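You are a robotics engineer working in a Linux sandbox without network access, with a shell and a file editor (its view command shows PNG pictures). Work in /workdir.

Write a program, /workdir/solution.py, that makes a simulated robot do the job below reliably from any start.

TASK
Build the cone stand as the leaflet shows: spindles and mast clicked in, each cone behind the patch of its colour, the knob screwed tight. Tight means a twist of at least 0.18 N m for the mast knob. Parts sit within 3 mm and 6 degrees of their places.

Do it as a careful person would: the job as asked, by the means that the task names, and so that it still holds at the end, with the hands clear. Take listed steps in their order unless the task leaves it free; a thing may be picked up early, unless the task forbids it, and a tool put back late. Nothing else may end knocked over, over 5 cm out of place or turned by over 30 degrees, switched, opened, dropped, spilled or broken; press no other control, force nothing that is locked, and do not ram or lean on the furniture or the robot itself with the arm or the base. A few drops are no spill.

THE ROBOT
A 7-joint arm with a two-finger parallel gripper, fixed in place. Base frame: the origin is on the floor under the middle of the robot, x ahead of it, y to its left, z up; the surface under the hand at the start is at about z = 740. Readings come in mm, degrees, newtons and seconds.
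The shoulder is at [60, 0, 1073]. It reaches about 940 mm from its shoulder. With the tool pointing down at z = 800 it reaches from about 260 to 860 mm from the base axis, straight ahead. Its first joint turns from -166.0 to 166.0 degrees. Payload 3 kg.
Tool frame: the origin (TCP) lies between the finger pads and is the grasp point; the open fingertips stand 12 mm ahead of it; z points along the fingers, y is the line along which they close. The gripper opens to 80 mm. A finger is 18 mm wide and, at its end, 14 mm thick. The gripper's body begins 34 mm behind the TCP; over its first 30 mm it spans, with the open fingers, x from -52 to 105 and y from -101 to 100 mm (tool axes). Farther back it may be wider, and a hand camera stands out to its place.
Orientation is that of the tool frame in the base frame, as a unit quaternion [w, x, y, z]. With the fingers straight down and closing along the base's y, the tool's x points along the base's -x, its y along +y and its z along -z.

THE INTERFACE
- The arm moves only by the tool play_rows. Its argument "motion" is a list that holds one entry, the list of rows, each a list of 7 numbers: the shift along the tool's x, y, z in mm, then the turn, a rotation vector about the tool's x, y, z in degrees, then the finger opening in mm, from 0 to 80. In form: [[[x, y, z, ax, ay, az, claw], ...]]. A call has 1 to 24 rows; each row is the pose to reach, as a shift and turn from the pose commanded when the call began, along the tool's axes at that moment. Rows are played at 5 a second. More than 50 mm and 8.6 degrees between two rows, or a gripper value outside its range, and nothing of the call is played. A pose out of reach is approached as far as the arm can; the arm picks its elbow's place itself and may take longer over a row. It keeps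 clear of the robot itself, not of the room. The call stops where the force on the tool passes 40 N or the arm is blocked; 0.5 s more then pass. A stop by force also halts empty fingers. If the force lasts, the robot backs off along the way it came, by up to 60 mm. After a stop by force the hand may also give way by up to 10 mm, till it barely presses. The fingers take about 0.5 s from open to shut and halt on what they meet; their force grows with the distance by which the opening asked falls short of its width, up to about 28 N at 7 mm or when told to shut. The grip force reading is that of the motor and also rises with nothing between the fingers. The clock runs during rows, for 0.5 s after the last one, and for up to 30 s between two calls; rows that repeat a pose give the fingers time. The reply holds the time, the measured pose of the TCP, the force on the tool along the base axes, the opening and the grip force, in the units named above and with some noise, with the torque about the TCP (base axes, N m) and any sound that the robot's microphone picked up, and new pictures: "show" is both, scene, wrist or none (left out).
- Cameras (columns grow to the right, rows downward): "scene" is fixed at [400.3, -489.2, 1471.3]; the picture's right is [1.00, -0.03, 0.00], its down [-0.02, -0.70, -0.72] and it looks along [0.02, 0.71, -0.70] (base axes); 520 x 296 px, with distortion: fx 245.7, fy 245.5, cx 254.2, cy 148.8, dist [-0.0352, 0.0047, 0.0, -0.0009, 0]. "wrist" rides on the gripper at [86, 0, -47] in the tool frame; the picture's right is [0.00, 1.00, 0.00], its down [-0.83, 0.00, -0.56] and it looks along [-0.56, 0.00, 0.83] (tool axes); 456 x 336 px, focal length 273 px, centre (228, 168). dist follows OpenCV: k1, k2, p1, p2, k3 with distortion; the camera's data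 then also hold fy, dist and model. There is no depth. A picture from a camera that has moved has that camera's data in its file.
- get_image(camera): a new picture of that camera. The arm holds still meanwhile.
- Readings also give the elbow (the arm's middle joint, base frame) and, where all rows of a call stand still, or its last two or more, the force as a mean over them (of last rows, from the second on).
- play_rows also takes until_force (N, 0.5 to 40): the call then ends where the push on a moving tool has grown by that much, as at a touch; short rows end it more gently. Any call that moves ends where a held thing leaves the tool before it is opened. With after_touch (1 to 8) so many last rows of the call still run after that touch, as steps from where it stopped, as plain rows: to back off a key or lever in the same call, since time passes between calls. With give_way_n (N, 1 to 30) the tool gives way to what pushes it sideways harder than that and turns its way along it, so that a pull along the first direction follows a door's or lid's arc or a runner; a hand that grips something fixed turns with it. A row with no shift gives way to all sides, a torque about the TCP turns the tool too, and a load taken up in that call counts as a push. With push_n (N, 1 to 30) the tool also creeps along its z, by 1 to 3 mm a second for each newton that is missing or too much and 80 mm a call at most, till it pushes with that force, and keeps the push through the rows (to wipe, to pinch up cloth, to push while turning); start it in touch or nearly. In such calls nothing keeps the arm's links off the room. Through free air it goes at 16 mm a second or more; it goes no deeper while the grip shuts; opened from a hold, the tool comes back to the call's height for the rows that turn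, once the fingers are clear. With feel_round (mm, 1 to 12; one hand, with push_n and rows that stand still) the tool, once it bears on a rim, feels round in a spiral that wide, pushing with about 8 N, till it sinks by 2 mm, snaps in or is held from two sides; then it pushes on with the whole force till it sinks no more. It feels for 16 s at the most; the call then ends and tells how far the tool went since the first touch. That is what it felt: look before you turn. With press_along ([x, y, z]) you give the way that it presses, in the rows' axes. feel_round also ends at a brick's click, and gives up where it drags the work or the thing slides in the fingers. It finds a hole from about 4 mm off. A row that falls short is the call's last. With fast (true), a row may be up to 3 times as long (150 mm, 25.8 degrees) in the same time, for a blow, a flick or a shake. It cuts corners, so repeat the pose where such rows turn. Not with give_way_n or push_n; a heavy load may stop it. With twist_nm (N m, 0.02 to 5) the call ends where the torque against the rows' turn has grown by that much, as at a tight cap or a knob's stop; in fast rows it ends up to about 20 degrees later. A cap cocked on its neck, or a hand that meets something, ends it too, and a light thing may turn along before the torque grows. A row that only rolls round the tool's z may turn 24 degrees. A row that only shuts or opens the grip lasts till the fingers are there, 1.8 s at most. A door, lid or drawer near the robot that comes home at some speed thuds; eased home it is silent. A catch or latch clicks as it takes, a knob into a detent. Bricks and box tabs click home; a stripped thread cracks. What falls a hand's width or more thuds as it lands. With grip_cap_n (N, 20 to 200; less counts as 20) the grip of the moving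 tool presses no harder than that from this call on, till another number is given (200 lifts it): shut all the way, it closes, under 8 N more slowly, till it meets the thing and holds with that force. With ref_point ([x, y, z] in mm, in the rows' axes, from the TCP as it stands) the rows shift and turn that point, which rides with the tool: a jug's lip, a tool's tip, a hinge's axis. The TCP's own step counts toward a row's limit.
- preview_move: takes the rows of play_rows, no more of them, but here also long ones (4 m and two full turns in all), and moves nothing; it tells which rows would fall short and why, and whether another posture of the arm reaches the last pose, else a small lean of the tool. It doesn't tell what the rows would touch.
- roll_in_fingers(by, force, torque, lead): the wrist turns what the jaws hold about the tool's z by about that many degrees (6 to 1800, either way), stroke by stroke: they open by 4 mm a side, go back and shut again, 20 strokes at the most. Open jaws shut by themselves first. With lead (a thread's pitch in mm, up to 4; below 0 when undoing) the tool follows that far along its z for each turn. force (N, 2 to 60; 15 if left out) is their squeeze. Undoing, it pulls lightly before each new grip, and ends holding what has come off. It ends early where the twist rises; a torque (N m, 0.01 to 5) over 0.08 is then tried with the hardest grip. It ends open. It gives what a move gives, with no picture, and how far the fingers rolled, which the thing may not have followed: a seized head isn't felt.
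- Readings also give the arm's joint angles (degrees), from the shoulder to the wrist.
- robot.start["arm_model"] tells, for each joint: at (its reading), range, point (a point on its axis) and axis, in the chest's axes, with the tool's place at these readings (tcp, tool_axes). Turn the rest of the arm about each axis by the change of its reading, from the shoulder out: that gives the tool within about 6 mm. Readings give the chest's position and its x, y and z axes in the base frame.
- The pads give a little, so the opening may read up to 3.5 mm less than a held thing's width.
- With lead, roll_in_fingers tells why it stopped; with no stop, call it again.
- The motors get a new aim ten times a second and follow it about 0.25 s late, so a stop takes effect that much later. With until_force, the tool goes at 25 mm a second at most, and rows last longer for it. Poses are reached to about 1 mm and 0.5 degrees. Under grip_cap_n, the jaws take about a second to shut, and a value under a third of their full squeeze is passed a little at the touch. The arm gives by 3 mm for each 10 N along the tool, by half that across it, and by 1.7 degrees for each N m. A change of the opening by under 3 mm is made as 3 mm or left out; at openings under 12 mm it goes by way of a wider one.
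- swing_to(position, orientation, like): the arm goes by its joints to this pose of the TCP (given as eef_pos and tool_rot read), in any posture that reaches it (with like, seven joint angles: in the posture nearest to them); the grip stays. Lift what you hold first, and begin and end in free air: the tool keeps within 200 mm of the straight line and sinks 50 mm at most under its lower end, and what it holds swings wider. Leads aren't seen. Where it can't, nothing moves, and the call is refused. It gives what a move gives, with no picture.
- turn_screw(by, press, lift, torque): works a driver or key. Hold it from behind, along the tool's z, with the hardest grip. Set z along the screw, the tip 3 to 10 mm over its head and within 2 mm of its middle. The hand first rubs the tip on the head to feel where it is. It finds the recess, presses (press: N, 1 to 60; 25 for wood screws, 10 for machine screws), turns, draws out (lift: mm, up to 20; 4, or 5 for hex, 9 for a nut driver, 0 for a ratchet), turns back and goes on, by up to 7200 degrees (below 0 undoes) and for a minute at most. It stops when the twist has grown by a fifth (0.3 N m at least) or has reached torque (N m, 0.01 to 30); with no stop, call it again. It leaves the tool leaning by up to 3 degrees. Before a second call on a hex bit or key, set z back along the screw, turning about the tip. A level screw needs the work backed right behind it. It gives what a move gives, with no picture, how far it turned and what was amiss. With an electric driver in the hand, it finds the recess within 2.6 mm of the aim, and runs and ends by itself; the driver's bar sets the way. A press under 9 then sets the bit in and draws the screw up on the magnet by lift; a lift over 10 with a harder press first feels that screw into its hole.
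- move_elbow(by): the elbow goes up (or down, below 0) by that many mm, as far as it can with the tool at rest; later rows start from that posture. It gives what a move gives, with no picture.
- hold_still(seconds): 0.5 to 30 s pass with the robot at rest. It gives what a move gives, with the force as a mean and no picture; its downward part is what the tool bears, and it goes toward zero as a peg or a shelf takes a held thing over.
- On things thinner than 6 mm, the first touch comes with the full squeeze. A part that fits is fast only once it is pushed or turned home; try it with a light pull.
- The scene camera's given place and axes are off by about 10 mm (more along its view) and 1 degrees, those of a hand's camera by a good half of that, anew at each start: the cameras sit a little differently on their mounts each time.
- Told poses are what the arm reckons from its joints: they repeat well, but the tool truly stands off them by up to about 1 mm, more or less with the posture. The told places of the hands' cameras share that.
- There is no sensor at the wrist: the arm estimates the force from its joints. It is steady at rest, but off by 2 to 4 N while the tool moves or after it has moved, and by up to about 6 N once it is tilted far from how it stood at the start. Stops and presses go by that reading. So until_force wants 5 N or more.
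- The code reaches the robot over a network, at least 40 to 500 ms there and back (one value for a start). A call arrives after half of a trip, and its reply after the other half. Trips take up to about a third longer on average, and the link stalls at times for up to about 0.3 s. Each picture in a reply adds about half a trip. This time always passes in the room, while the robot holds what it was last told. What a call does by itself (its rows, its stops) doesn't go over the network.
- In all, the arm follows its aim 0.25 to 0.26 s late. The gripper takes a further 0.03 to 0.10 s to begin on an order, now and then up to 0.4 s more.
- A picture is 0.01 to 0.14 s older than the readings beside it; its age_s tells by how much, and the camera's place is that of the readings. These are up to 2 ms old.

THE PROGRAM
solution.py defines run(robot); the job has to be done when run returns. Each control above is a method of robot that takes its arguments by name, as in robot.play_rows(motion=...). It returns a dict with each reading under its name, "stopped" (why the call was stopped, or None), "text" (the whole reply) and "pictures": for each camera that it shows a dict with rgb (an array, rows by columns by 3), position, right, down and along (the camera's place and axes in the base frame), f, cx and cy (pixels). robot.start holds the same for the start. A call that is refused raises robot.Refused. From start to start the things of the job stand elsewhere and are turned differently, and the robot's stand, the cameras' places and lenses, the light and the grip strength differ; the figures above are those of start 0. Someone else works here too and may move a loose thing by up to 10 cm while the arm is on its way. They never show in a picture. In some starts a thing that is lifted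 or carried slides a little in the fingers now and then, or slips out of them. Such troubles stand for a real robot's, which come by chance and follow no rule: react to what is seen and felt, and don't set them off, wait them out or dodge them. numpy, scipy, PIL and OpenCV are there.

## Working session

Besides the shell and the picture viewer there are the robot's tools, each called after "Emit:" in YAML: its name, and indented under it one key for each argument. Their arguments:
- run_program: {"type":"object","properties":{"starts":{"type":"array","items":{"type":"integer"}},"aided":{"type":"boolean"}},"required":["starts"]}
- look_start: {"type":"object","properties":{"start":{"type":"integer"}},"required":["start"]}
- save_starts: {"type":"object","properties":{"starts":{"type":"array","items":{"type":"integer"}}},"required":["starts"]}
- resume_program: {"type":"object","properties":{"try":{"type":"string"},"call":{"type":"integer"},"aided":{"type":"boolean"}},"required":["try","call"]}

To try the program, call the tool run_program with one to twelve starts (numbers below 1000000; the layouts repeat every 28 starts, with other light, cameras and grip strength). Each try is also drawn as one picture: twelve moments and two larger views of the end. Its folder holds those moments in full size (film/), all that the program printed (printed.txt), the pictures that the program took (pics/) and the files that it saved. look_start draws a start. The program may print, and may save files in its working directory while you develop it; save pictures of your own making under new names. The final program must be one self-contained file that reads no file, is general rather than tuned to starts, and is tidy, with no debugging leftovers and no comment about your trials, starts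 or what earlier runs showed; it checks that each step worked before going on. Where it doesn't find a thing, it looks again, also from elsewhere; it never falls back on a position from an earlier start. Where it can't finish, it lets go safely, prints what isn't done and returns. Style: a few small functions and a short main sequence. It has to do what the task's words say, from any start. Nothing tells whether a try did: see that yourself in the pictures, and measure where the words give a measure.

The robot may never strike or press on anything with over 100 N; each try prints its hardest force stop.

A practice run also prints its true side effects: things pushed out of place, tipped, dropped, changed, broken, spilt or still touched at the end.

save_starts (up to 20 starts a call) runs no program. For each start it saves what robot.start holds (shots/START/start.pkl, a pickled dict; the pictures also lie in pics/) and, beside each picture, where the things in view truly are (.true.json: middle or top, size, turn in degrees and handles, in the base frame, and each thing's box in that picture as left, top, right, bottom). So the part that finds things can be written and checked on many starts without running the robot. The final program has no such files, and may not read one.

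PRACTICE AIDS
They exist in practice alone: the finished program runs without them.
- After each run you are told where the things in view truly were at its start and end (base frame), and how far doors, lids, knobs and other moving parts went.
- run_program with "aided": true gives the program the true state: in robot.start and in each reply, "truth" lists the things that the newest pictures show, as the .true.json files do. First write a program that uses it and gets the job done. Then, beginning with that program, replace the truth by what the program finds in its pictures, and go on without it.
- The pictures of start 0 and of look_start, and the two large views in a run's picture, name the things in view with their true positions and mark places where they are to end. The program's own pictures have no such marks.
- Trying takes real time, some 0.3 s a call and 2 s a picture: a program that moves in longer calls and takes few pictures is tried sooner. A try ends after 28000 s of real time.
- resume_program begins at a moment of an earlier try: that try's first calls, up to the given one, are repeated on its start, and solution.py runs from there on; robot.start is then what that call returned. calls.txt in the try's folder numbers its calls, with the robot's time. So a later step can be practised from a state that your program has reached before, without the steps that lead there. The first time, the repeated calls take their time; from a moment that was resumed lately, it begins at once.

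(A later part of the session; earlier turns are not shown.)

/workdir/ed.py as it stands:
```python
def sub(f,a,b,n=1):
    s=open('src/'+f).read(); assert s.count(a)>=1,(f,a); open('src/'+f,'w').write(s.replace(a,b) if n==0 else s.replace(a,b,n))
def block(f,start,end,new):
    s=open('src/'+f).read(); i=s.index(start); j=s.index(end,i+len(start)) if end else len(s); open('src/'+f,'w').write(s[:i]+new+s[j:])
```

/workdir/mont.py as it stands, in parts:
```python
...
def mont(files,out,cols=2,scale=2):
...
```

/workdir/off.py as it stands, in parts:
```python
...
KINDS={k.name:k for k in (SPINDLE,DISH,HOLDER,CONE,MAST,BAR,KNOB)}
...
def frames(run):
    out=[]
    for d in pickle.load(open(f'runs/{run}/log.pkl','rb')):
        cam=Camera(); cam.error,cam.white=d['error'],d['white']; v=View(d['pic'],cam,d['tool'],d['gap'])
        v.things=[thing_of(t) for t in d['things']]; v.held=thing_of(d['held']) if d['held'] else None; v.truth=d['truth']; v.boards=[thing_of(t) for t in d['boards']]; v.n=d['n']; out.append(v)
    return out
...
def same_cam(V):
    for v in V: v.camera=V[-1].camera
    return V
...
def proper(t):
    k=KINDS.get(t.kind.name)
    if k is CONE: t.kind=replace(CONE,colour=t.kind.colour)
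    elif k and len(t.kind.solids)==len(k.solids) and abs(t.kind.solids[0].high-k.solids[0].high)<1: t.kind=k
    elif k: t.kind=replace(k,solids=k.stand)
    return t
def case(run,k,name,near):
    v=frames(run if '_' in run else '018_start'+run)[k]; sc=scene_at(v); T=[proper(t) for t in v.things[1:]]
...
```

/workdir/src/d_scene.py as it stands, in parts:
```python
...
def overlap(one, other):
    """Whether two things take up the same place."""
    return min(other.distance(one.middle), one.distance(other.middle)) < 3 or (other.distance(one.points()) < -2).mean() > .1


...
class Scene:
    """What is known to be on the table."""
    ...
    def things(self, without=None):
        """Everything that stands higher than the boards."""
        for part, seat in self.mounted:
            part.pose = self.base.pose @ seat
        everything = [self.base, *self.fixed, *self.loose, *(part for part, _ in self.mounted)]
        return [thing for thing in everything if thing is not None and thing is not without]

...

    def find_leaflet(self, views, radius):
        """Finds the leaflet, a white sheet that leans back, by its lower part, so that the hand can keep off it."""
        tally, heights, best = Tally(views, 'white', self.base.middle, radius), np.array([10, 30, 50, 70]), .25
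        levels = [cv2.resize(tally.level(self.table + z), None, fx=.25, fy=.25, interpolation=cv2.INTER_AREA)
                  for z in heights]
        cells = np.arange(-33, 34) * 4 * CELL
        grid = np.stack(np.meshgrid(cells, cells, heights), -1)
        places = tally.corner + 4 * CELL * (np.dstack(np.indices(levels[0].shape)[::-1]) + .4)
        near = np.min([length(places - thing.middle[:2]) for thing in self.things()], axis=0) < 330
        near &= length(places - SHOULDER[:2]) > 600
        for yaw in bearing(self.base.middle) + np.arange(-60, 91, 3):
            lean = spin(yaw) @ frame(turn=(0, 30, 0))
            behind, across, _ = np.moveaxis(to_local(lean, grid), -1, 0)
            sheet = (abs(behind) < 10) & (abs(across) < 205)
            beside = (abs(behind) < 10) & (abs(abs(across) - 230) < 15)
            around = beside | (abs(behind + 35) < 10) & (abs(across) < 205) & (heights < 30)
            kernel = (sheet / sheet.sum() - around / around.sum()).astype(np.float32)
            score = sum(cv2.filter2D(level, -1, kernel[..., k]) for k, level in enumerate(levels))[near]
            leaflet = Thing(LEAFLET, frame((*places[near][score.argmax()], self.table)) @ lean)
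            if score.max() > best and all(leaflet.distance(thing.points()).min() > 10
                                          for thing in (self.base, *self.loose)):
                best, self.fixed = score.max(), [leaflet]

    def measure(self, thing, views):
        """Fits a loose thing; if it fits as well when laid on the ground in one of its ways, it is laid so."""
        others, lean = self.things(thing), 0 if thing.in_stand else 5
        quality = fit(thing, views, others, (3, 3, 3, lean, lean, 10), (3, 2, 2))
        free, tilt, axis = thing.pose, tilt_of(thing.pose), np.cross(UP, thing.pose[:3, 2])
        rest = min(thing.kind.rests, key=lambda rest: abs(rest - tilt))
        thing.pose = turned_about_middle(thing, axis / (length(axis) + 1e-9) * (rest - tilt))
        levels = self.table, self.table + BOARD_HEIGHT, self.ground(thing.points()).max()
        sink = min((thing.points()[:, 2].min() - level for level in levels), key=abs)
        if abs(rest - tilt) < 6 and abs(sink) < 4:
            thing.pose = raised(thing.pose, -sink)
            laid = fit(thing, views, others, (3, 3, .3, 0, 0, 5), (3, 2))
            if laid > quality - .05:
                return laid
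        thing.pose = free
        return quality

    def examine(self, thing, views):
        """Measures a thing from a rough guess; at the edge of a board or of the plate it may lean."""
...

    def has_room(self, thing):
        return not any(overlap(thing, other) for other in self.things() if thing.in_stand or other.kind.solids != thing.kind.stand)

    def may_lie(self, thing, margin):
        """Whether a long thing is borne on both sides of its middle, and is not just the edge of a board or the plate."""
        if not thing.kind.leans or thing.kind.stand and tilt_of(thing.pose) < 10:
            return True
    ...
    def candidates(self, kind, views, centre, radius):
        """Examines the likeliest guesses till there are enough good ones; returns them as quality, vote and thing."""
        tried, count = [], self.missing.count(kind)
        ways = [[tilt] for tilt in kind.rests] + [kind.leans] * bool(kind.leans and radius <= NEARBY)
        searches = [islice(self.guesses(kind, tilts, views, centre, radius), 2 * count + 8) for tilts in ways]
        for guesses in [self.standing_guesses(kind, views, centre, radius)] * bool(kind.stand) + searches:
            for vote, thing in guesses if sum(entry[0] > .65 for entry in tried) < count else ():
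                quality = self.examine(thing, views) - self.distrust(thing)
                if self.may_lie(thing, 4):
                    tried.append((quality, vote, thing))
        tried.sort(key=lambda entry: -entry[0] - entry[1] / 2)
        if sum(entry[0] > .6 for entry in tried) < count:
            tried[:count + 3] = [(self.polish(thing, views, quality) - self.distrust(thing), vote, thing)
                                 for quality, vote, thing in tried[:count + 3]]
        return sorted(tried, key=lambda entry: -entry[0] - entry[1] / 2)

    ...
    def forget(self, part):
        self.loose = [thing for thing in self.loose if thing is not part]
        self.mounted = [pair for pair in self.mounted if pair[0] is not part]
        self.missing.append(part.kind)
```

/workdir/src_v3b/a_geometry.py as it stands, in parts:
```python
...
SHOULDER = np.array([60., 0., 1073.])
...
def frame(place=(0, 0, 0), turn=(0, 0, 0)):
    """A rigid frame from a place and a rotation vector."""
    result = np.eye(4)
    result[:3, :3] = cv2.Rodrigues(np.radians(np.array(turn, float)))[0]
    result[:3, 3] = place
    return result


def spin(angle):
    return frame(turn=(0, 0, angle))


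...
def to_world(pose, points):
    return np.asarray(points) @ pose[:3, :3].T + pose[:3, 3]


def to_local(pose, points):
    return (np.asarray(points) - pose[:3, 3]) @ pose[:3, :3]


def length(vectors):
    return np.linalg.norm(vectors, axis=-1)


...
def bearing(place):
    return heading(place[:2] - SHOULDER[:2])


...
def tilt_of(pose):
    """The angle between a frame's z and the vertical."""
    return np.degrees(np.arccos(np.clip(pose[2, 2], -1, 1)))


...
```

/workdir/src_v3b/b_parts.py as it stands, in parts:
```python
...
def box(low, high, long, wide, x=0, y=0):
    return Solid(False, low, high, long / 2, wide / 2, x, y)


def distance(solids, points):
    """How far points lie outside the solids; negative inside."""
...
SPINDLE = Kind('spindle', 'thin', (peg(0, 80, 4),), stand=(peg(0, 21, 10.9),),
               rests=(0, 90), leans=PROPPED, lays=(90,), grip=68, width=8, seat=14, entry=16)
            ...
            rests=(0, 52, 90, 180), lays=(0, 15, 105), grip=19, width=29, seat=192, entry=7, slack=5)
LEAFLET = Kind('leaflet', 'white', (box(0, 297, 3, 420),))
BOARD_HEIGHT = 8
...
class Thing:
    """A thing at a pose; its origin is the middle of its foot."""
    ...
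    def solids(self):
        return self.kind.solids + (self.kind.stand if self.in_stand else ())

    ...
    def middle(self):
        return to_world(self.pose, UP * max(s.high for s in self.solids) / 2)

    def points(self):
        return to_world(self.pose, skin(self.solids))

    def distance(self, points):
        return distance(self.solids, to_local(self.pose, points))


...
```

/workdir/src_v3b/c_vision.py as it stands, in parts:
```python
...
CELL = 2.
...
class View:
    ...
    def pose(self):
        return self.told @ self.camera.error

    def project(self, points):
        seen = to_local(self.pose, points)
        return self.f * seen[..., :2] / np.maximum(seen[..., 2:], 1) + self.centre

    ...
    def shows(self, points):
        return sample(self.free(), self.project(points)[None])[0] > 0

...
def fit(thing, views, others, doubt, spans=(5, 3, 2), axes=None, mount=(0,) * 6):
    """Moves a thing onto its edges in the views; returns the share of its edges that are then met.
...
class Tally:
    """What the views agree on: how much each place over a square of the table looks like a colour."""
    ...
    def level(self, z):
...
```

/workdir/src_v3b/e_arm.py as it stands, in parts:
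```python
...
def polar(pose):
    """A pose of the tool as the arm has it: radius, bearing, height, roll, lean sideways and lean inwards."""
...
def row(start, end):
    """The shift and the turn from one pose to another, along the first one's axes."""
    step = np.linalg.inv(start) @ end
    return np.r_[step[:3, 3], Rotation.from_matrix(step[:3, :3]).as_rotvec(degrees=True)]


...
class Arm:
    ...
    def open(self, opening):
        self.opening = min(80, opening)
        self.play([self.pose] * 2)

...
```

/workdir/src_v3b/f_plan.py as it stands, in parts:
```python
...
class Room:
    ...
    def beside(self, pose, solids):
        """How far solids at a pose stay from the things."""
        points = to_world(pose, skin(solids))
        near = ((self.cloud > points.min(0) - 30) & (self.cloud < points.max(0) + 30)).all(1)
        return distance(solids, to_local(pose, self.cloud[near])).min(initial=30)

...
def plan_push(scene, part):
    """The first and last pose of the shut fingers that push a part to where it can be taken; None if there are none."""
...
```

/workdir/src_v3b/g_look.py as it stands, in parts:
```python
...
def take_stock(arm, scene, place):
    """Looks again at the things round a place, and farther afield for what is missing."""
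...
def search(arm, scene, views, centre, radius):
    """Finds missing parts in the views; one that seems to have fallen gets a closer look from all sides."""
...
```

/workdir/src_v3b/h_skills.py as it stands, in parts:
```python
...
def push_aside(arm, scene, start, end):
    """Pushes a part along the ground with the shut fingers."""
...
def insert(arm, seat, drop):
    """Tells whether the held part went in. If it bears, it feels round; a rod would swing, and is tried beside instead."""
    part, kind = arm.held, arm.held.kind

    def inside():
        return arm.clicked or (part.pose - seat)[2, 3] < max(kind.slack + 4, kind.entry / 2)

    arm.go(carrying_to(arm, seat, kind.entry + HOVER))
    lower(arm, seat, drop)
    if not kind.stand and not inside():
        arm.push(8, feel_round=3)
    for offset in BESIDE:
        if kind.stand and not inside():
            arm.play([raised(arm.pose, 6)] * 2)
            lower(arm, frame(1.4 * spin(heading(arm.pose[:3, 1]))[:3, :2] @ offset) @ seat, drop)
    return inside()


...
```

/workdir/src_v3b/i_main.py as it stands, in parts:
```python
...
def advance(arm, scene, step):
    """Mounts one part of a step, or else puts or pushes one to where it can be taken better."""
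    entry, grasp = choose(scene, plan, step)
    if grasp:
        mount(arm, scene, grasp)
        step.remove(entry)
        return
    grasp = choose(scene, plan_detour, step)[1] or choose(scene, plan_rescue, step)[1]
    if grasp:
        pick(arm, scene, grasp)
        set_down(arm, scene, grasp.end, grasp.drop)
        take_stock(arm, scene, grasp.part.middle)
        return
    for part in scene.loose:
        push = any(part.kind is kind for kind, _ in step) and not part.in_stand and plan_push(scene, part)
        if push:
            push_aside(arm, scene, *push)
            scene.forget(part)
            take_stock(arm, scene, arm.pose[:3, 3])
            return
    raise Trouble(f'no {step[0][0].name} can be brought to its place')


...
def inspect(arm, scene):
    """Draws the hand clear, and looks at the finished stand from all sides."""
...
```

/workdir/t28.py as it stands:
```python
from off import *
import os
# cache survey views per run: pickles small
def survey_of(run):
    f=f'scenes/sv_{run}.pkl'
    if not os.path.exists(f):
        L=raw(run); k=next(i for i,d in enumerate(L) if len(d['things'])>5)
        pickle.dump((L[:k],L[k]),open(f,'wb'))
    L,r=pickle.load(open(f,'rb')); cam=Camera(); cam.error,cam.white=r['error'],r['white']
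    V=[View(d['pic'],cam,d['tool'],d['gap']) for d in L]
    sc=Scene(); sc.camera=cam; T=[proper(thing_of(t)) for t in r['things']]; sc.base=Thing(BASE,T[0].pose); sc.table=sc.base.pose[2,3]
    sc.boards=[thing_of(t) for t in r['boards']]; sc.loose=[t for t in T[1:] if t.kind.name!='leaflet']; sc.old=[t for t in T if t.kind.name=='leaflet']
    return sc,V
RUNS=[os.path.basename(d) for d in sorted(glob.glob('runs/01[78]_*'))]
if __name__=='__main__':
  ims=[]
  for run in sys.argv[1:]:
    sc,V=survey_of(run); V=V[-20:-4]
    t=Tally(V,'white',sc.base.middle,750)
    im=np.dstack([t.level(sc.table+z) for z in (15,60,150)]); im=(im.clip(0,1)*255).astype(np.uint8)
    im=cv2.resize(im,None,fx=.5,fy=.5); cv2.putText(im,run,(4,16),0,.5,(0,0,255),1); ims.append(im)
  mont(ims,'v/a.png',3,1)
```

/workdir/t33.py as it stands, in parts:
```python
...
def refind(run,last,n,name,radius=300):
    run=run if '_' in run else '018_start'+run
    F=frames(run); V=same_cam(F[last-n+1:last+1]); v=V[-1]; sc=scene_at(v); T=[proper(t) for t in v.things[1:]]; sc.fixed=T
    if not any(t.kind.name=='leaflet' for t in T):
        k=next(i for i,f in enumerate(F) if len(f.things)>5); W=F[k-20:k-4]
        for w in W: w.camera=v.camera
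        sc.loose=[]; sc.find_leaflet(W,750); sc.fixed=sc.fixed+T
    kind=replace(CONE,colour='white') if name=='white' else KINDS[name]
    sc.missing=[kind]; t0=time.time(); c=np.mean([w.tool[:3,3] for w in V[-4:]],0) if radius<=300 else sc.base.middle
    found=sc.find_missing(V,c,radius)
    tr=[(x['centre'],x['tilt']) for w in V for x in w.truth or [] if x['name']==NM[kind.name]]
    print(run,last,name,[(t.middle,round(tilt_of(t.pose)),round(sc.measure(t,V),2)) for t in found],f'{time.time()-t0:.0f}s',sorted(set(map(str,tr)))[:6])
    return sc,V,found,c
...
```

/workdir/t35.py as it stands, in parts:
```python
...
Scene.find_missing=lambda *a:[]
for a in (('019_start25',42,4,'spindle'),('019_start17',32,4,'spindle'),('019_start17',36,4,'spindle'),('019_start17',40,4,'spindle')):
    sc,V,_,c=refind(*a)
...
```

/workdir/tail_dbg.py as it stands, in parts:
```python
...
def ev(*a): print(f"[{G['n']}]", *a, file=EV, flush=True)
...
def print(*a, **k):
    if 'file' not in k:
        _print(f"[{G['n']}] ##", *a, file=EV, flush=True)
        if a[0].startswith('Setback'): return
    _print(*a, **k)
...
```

```bash
cd /workdir && export OMP_NUM_THREADS=1 && cat > t30.py <<'E'
from t28 import *
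ims=[]
for run in ['019_start17','019_start25','018_start10','018_start13','017_start8','018_start15','017_start16','018_start3']:
    sc,V=survey_of(run); V=V[-20:-4]; sc.find_leaflet(V,750); l=sc.fixed[0]; p0=l.pose
    f=Thing(replace(LEAFLET,solids=(box(0,.1,.1,420),)),p0)
    q=fit(f,V,[],(15,0,0,0,0,5),(16,12,8,5,3),axes=p0@frame(turn=(0,-30,0)))
    v=max(V[:6],key=lambda v:v.shows(f.points()).mean()); im=v.rgb[:,:,::-1].copy()
    for P,col in ((p0,(0,0,255)),(f.pose,(0,200,0))):
        u=v.project(to_world(P,[(0,-210,100),(0,-210,0),(0,210,0),(0,210,100)])); cv2.polylines(im,[(u*8).astype(np.int32)],False,col,1,cv2.LINE_AA,3)
    ims.append(im[:230]); print(run,round(q,2),row(p0@frame(turn=(0,-30,0)),f.pose@frame(turn=(0,-30,0)))[[0,5]])
mont(ims,'v/a.png',3,.9)
E
python3 t30.py
```

```text
019_start17 0.23 [4.85 0.37]
019_start25 0.49 [-0.99 -1.37]
018_start10 0.52 [ 5.52 -2.43]
018_start13 0.36 [-2.69 -1.93]
017_start8 0.45 [-2.99 -1.43]
018_start15 0.71 [-0.28 -1.7 ]
017_start16 0.51 [ 1.36 -0.48]
018_start3 0.31 [-1.97 -5.37]
```

View /workdir/v/a.png

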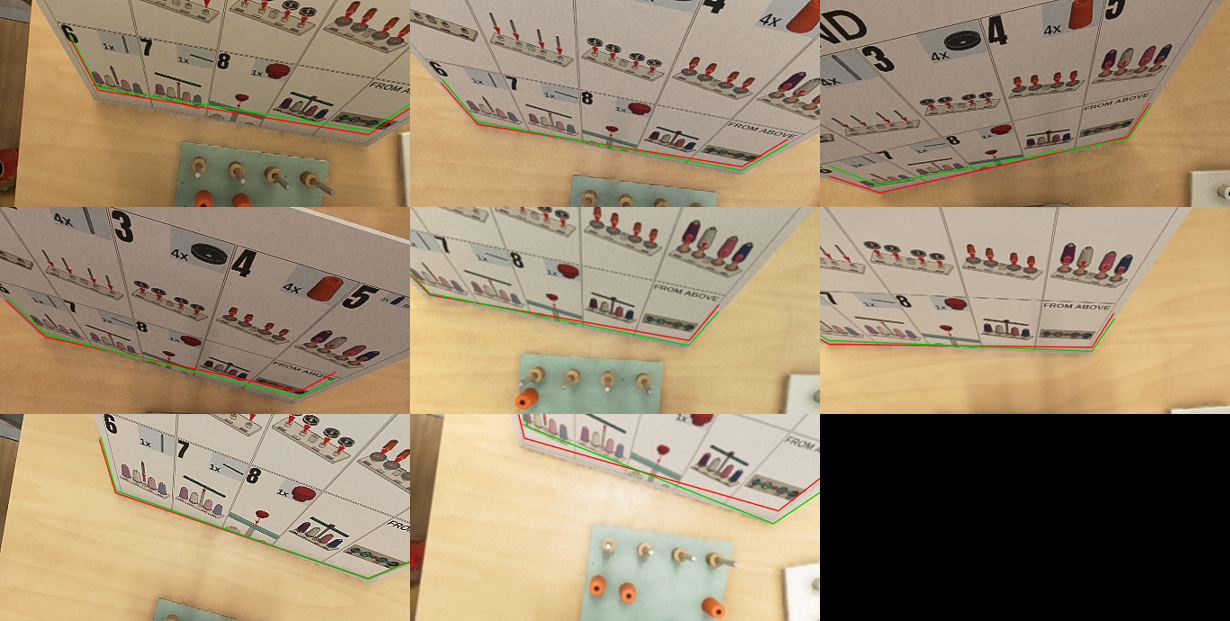

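```bash
cd /workdir && export OMP_NUM_THREADS=1 && python3 - <<'E'
from ed import *
block('d_scene.py','    def find_leaflet(','    def measure(','''    def find_leaflet(self, views, radius):
        """Finds the leaflet, a white sheet that leans back, by its lower part, so that the hand can keep off it."""
        tally, heights, best = Tally(views, 'white', self.base.middle, radius), np.array([0, 25, 55]), .2
        levels = [cv2.resize(tally.level(self.table + z), None, fx=.5, fy=.5, interpolation=cv2.INTER_AREA)
                  for z in heights]
        cells = np.arange(-66, 67) * 2 * CELL
        grid = np.stack(np.meshgrid(cells, cells, heights), -1)
        places = tally.corner + 2 * CELL * (np.dstack(np.indices(levels[0].shape)[::-1]) + .25)
        near = np.min([length(places - thing.middle[:2]) for thing in self.things()], axis=0) < 330
        near &= length(places - SHOULDER[:2]) > 600
        for yaw in bearing(self.base.middle) + np.arange(-60, 91, 1.5):
            lean = spin(yaw) @ frame(turn=(0, 30, 0))
            behind, across, _ = np.moveaxis(to_local(lean, grid), -1, 0)
            beyond = abs(across) - LEAFLET.solids[0].b
            sheet = (abs(behind - 6) < 6) & (beyond < 0)
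            around = (abs(behind - 6) < 6) & (abs(beyond - 15) < 15) | (abs(behind + 8) < 8) & (beyond < 0) & (heights == 0)
            kernel = (sheet / sheet.sum() - around / around.sum()).astype(np.float32)
            score = sum(cv2.filter2D(level, -1, kernel[..., k]) for k, level in enumerate(levels))[near]
            leaflet = Thing(LEAFLET, frame((*places[near][score.argmax()], self.table)) @ lean)
            if score.max() > best and all(leaflet.distance(thing.points()).min() > 0
                                          for thing in (self.base, *self.loose)):
                best, self.fixed = score.max(), [leaflet]
        self.best=best

''')
sub('b_parts.py','box(0, 297, 3, 420)','box(0, 310, 3, 436)')
E
cat > t30.py <<'E'
from t28 import *
ims=[]
for run in RUNS+['019_start17','019_start25']:
    sc,V=survey_of(run); V=V[-20:-4]; t0=time.time(); sc.find_leaflet(V,750); print(run[2:],round(sc.best,2),round(time.time()-t0),end='; ')
    if not sc.fixed: continue
    l=sc.fixed[0]; P=l.pose
    v=max(V[:6],key=lambda v:v.shows(to_world(P,[(0,y,z) for y in range(-218,219,20) for z in (0,50)])).mean()); im=v.rgb[:,:,::-1].copy()
    u=v.project(to_world(P,[(0,-218,100),(0,-218,0),(0,218,0),(0,218,100)])); cv2.polylines(im,[(u*8).astype(np.int32)],False,(0,0,255),1,cv2.LINE_AA,3)
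    ims.append(im[:230])
mont(ims,'v/a.png',4,.7)
E
python3 t30.py
```

```text
7_start1 0.7 3; 7_start14 0.69 3; 7_start16 0.72 3; 7_start2 0.75 3; 7_start20 0.73 3; 7_start7 0.52 3; 7_start8 0.72 3; 7_start9 0.73 3; 8_start0 0.72 3; 8_start10 0.7 3; 8_start11 0.62 3; 8_start12 0.66 3; 8_start13 0.7 3; 8_start15 0.74 3; 8_start3 0.47 3; 8_start4 0.67 3; 8_start5 0.75 3; 8_start6 0.57 3; 9_start17 0.55 3; 9_start25 0.72 3; 
```

View /workdir/v/a.png

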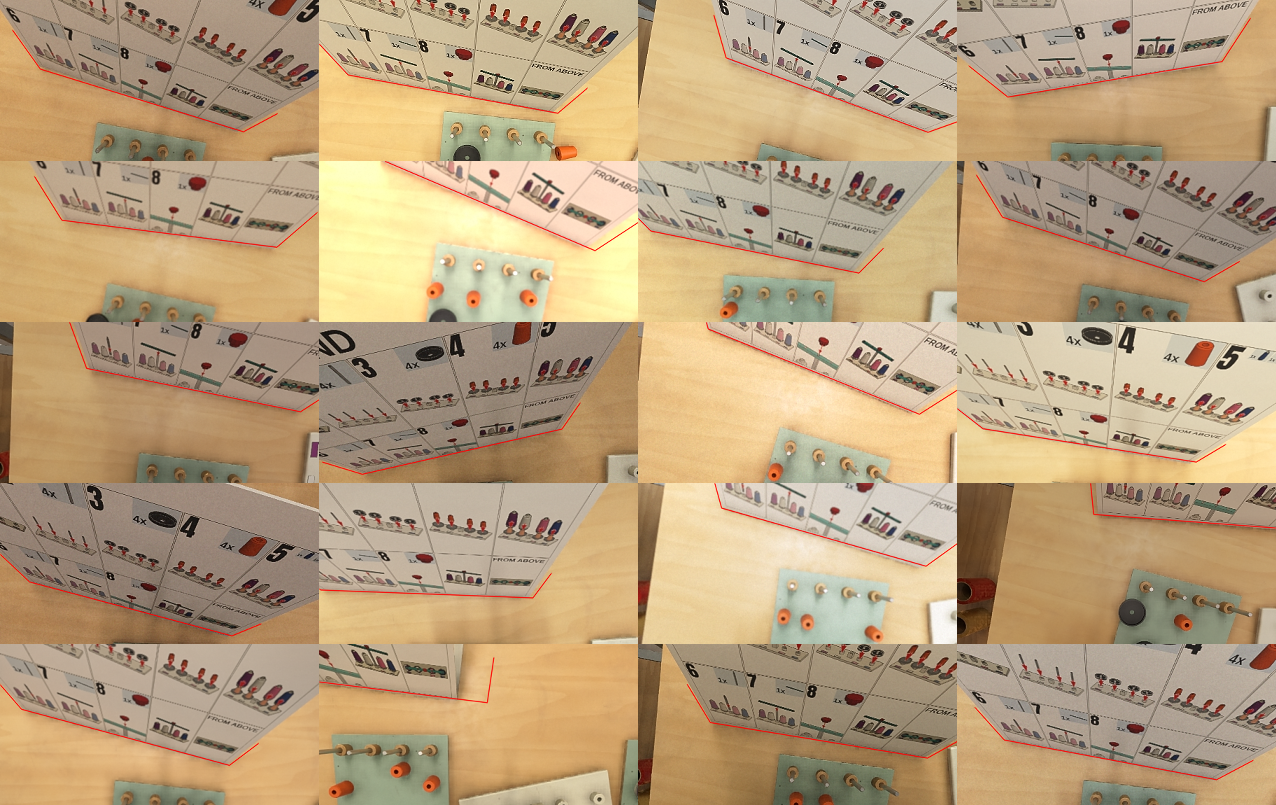

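```bash
cd /workdir && export OMP_NUM_THREADS=1 && python3 - <<'E'
from ed import *
sub('d_scene.py','        self.best=best\n','')
sub('b_parts.py',"box(0, 310, 3, 436),))\n","box(0, 310, 3, 430),))\nEASEL = (box(-20, 150, 180, 450, x=83),)  # the room under and behind the leaflet\n")
sub('d_scene.py','''    def has_room(self, thing):
        return not any(overlap(thing, other) for other in self.things() if thing.in_stand or other.kind.solids != thing.kind.stand)
''','''    def has_room(self, thing):
        """Whether nothing else is known to be where a thing is, but for an empty stand of its own."""
        others = [other for other in self.things() if thing.in_stand or other.kind.solids != thing.kind.stand]
        return not any(overlap(thing, other) or other.kind is LEAFLET and distance(EASEL, to_local(other.pose, thing.middle)) < 0
                       for other in others)
''')
sub('d_scene.py','''                if self.may_lie(thing, 4):
                    tried.append''','''                if self.may_lie(thing, 4) and self.has_room(thing):
                    tried.append''')
sub('h_skills.py','''    """Tells whether the held part went in. If it bears, it feels round; a rod would swing, and is tried beside instead."""''','''    """Tells whether the held part went in. If it bears, it feels round; a rod would swing, and is tried beside."""''')
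sub('h_skills.py','''< max(kind.slack + 4, kind.entry / 2)''','''< (kind.entry - 4 if kind.stand else max(kind.slack + 4, kind.entry / 2))''')
sub('h_skills.py','''    if not kind.stand and not inside():
        arm.push(8, feel_round=3)
''','''    if kind.stand and not inside():
        arm.push(16)
    elif not inside():
        arm.push(8, feel_round=3)
''')
sub('i_main.py','''    for part in scene.loose:
        push = any(part.kind is kind for kind, _ in step) and not part.in_stand and plan_push(scene, part)
        if push:
            push_aside(arm, scene, *push)
            scene.forget(part)
            take_stock(arm, scene, arm.pose[:3, 3])
            return
''','''    stuck = [part for part in scene.loose if any(part.kind is kind for kind, _ in step) and not part.in_stand]
    for part in stuck:
        push = plan_push(scene, part)
        if push:
            push_aside(arm, scene, *push)
            scene.forget(part)
            take_stock(arm, scene, arm.pose[:3, 3])
            return
    for part in stuck:
        scene.refuted.append(part)
        scene.forget(part)
''')
s=open('off.py').read()
s=s.replace("    elif k: t.kind=replace(k,solids=k.stand)\n","    elif k: t.kind=replace(k,solids=k.stand)\n    if t.kind.name=='leaflet': t.kind=LEAFLET\n")
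open('off.py','w').write(s)
s=open('t33.py').read()
s=s.replace("    if not any(t.kind.name=='leaflet' for t in T):\n","    T=[t for t in T if t.kind.name!='leaflet' and not (t.kind is KINDS.get(name) and not t.in_stand and sc.base.distance(t.points()).min()>0 or t.kind is KINDS.get(name) and tilt_of(t.pose)>20)]; sc.fixed=T\n    if 1:\n")
open('t33.py','w').write(s)
E
cat > t35.py <<'E'
from t33 import *
Scene.find_missing=lambda *a:[]
for a in (('019_start25',42,4,'spindle'),('019_start17',36,4,'spindle'),('019_start17',32,4,'spindle')):
    sc,V,_,c=refind(*a); t0=time.time(); C=sc.candidates(SPINDLE,V,c,300)
    print([f'q{q:.2f} v{v:.2f} {t.middle.round()} T{tilt_of(t.pose):.0f}' for q,v,t in C[:3]],round(time.time()-t0))
p=C[0][2]; sc.loose=[p]; print(round(sc.examine(p,same_cam(frames('019_start17')[33:37])),2),p.middle); seat=sc.base.pose@frame((-48,0,14))
for f in (plan,plan_detour,plan_rescue):
    t0=time.time(); g=f(sc,p,seat); print(f.__name__,g.cost,g.twist,round(time.time()-t0), g.part and (polar(g.start@g.hold),g.hold[:3,3]))
E
python3 t35.py | cut -c1-170; grep -B3 -A3 "find guide" runs/019_start26/ev.txt | cut -c1-160
```

```text
019_start25 42 spindle [] 0s ['([486.0, 525.0, 788.0], 0)', '([700.0, 246.0, 794.0], 0)']
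['q0.63 v0.50 [486. 525. 789.] T0', 'q0.63 v0.27 [486. 525. 789.] T0', 'q0.46 v0.36 [293. 809. 745.] T90'] 20
019_start17 36 spindle [] 0s ['([510.0, 570.0, 788.0], 0)', '([728.0, 281.0, 758.0], 90)']
['q0.53 v0.50 [597. 488. 790.] T3', 'q0.41 v0.34 [732. 268. 785.] T1', 'q0.45 v0.25 [947. 131. 789.] T0'] 22
019_start17 32 spindle [] 0s ['([510.0, 570.0, 788.0], 0)', '([728.0, 281.0, 758.0], 90)']
['q0.75 v0.57 [727. 281. 758.] T91', 'q0.50 v0.50 [545. 527. 786.] T3', 'q0.44 v0.50 [594. 488. 789.] T1'] 4
0.63 [726.86 281.3  758.43]
plan 11.096039146076363 0 1 (array([729.75,  20.71, 770.6 , 103.42,  14.59,   3.48]), array([12.18,  0.  , 68.  ]))
plan_detour 15.307060549204436 0 32 (array([729.75,  20.71, 768.7 , 103.42,   0.  ,   0.  ]), array([-10.27,   0.  ,  12.  ]))
plan_rescue 1.6183623430969944 0 1 (array([729.75,  20.71, 768.7 , 103.42,   0.  ,   0.  ]), array([-10.27,   0.  ,  12.  ]))
[500]     stopped in row 22: touch; the commanded pose now lies on the  [715.5, 124.4, 762.4] F [-2.6, -1.3, 3.0] gap 17.4
[511]   confirm guide bar #78 q0.26 [ 1.7 -0.4 -0.2] [ 0.2 -0.7  0.4] true[22.9 -5.  58.4] T0
[511]   confirm base #78 q0.75 [-0.2 -0.6  0. ] [0.  0.  0.1] true[0.4 0.2 0.5] T0
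[511]   find guide bar #78 ['[813.4 106.4 754. ] T0 true[ 0.6  0.6 -0. ] T0']  
[511] GUIDE BAR t=1065.6 at[813.4 106.4 754. ] T0>0 c1.5 lean0/0 r761/-18>679/39 s681/595 d0 tw0 q3=33.9
[512]   elbow [-13.6, 42.9, 33.9, 70.9, -23.8, 72.8, -168.7] [-10.2, 41.5, 28.4, 71.0, -19.7, 72.0, -170.5]
[516]   confirm guide bar #79 q0.93 [ 0.2  0.1 -0. ] [-0. -0.  0.] true[0.4 0.5 0. ] T0
```

```bash
cd /workdir && sed -n '/GUIDE BAR/,/^\[511\]/p' runs/019_start26/ev.txt | cut -c1-170 | head -14; echo; grep -h "hand #" runs/019_*/ev.txt | grep -v "\[ *-\?0\. *-\?0\. *-\?0\. *-\?0\. *-\?0\. *-\?0\. *\]" | cut -c1-150 | head -20; echo slid-undetected; python3 - <<'E'
import glob,re
import numpy as np
for f in sorted(glob.glob('/workdir/runs/019_*/ev.txt')):
    kind=''
    for l in open(f):
        m=re.match(r'\[\d+\] ([A-Z ]+) t=',l)
        if m: kind=m[1]
        m=re.search(r'hand #(\d+) (\S+).*gap (\S+) true\[(.*)\] T(\d+)',l)
        if m:
            d=np.array(m[4].split(),float)
            if np.linalg.norm(d)>3 and '25' not in f: print(f[18:25],kind,m[1],m[2],m[3],d,m[5])
E
```

```text
[487] GUIDE BAR t=1004.2 at[921.2  56.5 754. ] T0>0 c12.2 lean5/5 r797/51>666/-21 s707/572 d0 tw0 q3=-63.0
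[488]   elbow [91.7, 46.9, -63.0, 114.3, 10.6, 21.5, 58.0] [41.1, 24.3, -8.4, 109.8, -57.0, 35.4, 101.3]
[492]   confirm guide bar #73 q0.93 [ 0.5  0.2 -0.1] [ 0. -0. -0.] true[ 0.3 -0.6  0.1] T0
[497]   gap 17.4
[499]   hand #74 q0.47/0.71 n24 [-1.3  0.  -1.3 -0.  38.2 -0.5] gap 17.4 true[25.3 -5.7 57.8] T0
[500]     stopped in row 22: touch; the commanded pose now lies on the  [715.5, 124.4, 762.4] F [-2.6, -1.3, 3.0] gap 17.4
[511]   confirm guide bar #78 q0.26 [ 1.7 -0.4 -0.2] [ 0.2 -0.7  0.4] true[22.9 -5.  58.4] T0
[511] GUIDE BAR t=1065.6 at[813.4 106.4 754. ] T0>0 c1.5 lean0/0 r761/-18>679/39 s681/595 d0 tw0 q3=33.9
[512]   elbow [-13.6, 42.9, 33.9, 70.9, -23.8, 72.8, -168.7] [-10.2, 41.5, 28.4, 71.0, -19.7, 72.0, -170.5]
[516]   confirm guide bar #79 q0.93 [ 0.2  0.1 -0. ] [-0. -0.  0.] true[0.4 0.5 0. ] T0
[520]   gap 17.7
[537]   hand #80 q0.82/0.82 n1 [ 0.  0.  0.  0.  0. -0.] gap 17.7 true[ 0.6 -0.1 -0.1] T1
[543]   in True [-0.1  0.7  0.4] [-0.8, -0.2, 3.6]
[546]   shows_seated guide bar #81 q0.91 [0.  0.4 0.4] [0.  0.1 0.2] true[ 0.3 -0.2 -0.1] T0

[466]   hand #59 q0.17/0.70 n24 [-0.4 -0.1  3.   0.1  0.5 -0.1] gap 53.2 true[-1.2 -0.3 -0.4] T0
[400]   hand #62 q0.47/0.76 n24 [-3.1 -0.2  5.8 -0.6 -0.6 -0.7] gap 38.8 true[ 0.1 -0.4 -0.7] T1
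[427]   hand #65 q0.40/0.71 n24 [ 0.5  0.1  5.5  0.1 -0.2  0. ] gap 37.8 true[ 0.6 -0.3 -0.5] T0
[499]   hand #74 q0.47/0.71 n24 [-1.3  0.  -1.3 -0.  38.2 -0.5] gap 17.4 true[25.3 -5.7 57.8] T0
[286]   hand #55 q0.61/0.76 n24 [-0.7 -0.1 -0.5  0.  -1.5  0. ] gap 53.5 true[-0.1 -1.  -1.2] T0
[312]   hand #58 q0.50/0.78 n24 [-0.4 -0.3 -0.1 -0.1 -2.2  0. ] gap 54.6 true[-0.9 -0.4 -0.8] T0
slid-undetected
start18 SPINDLE 31 q0.78/0.78 7.9 [ 43.1  53.5 -35.7] 0
start19 SPINDLE 29 q0.83/0.83 7.8 [ 46.7  83.  -35.9] 0
start21 SPINDLE 25 q0.83/0.83 7.6 [ 62.8  31.  -35.5] 0
start22 SPINDLE 34 q0.82/0.82 7.8 [ 67.6  66.9 -35.9] 0
start26 SPINDLE 26 q0.78/0.78 7.8 [ 26.8  64.7 -35.7] 0
start26 GUIDE BAR 74 q0.47/0.71 17.4 [25.3 -5.7 57.8] 0
start4/ SPINDLE 25 q0.84/0.84 7.7 [ 38.8  57.9 -37.2] 0
```

```bash
cd /workdir && export OMP_NUM_THREADS=1 && python3 - <<'E'
from ed import *
block('e_arm.py','        slips = [frame(down','\n\n\n' if 0 else None,'''        slips = [(slide, 0) for slide in (0, 4, 8, 12, 16)]
        slips += [(0, swing) for swing in (-8, 8, -16, 16, *range(-90, -20, 10), *range(30, 100, 10))]
        start = self.in_hand
        for slide, swing in slips:
            seen = Thing(part.kind, self.pose @ frame(slide * down, (0, swing, 0)) @ start)
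            quality = fit(seen, [view], [], (1.5, .4, 1.5, .7, 3, 1), (8, 5, 3, 2), axes=self.pose) - abs(swing) / 400
            if quality > max(best, .58):
                best, part.pose, self.in_hand = quality, seen.pose, np.linalg.inv(self.pose) @ seen.pose
''')
E
cat > cfg.py <<'E'
DROPS = {'spindle': .35, 'dish': .15, 'holder': .2, 'cone': .25, 'mast': .7, 'guide bar': .6, 'knob': .7}
MOST = {'spindle': 2}
RETRIES = 7
E
./build.sh tail_dbg.py tail_drop.py cfg.py && python3 mock.py 0 2>&1 | tail -3; tail -c 300 src/e_arm.py; head -c 200 src/f_plan.py
```

```text
1720 solution.py
The cone stand is built.
0 438 calls 890 s sim 49 s cpu
de * down, (0, swing, 0)) @ start)
            quality = fit(seen, [view], [], (1.5, .4, 1.5, .7, 3, 1), (8, 5, 3, 2), axes=self.pose) - abs(swing) / 400
            if quality > max(best, .58):
                best, part.pose, self.in_hand = quality, seen.pose, np.linalg.inv(self.pose) @ seen.pose


# ---------------------------------------------------------------- planning

RISE = 45   # how far the hand keeps back from a part, and lifts it to draw it out of its stand
PLAY = 12   # how much wi
```

```bash
cd /workdir && ls && cat cfg.py && cat build.sh && wc -l src/*.py solution.py
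```

```text
build.sh
c1.py
cal011.pkl
cal1.npy
cases.pkl
cfg.py
ed.py
evq.sh
evs.sh
lib0.py
lib1.py
m1.py
m2.py
m3.py
m4.py
m5.py
m6.py
meas.py
mock.py
mont.py
o0.txt
o1.txt
o2.txt
off.py
pics
runs
scenes
shots
show.py
shw.py
solution.py
src
src_v1
src_v2
src_v3a
src_v3b
start0
t1.py
t10.py
t11.py
t12.py
t13.py
t14.py
t15.py
t16.py
t17.py
t18.py
t19.py
t2.py
t20.py
t21.py
t22.py
t23.py
t24.py
t25.py
t26.py
t27.py
t28.py
t29.py
t3.py
t30.py
t31.py
t32.py
t33.py
t34.py
t35.py
t36.py
t4.py
t5.py
t6.py
t7.py
t8.py
t9.py
tab.py
tail_dbg.py
tail_drop.py
tail_prev.py
tail_survey.py
v
DROPS = {'spindle': .35, 'dish': .15, 'holder': .2, 'cone': .25, 'mast': .7, 'guide bar': .6, 'knob': .7}
MOST = {'spindle': 2}
RETRIES = 7
#!/bin/bash
cat src/[a-z]_*.py "$@" > solution.py && python3 -m pyflakes solution.py 2>/dev/null; python3 -c "import ast;ast.parse(open('solution.py').read())"; wc -l solution.py
    84 src/a_geometry.py
   171 src/b_parts.py
   201 src/c_vision.py
   288 src/d_scene.py
   159 src/e_arm.py
   246 src/f_plan.py
   115 src/g_look.py
   224 src/h_skills.py
   108 src/i_main.py
  1720 solution.py
  3316 total
```

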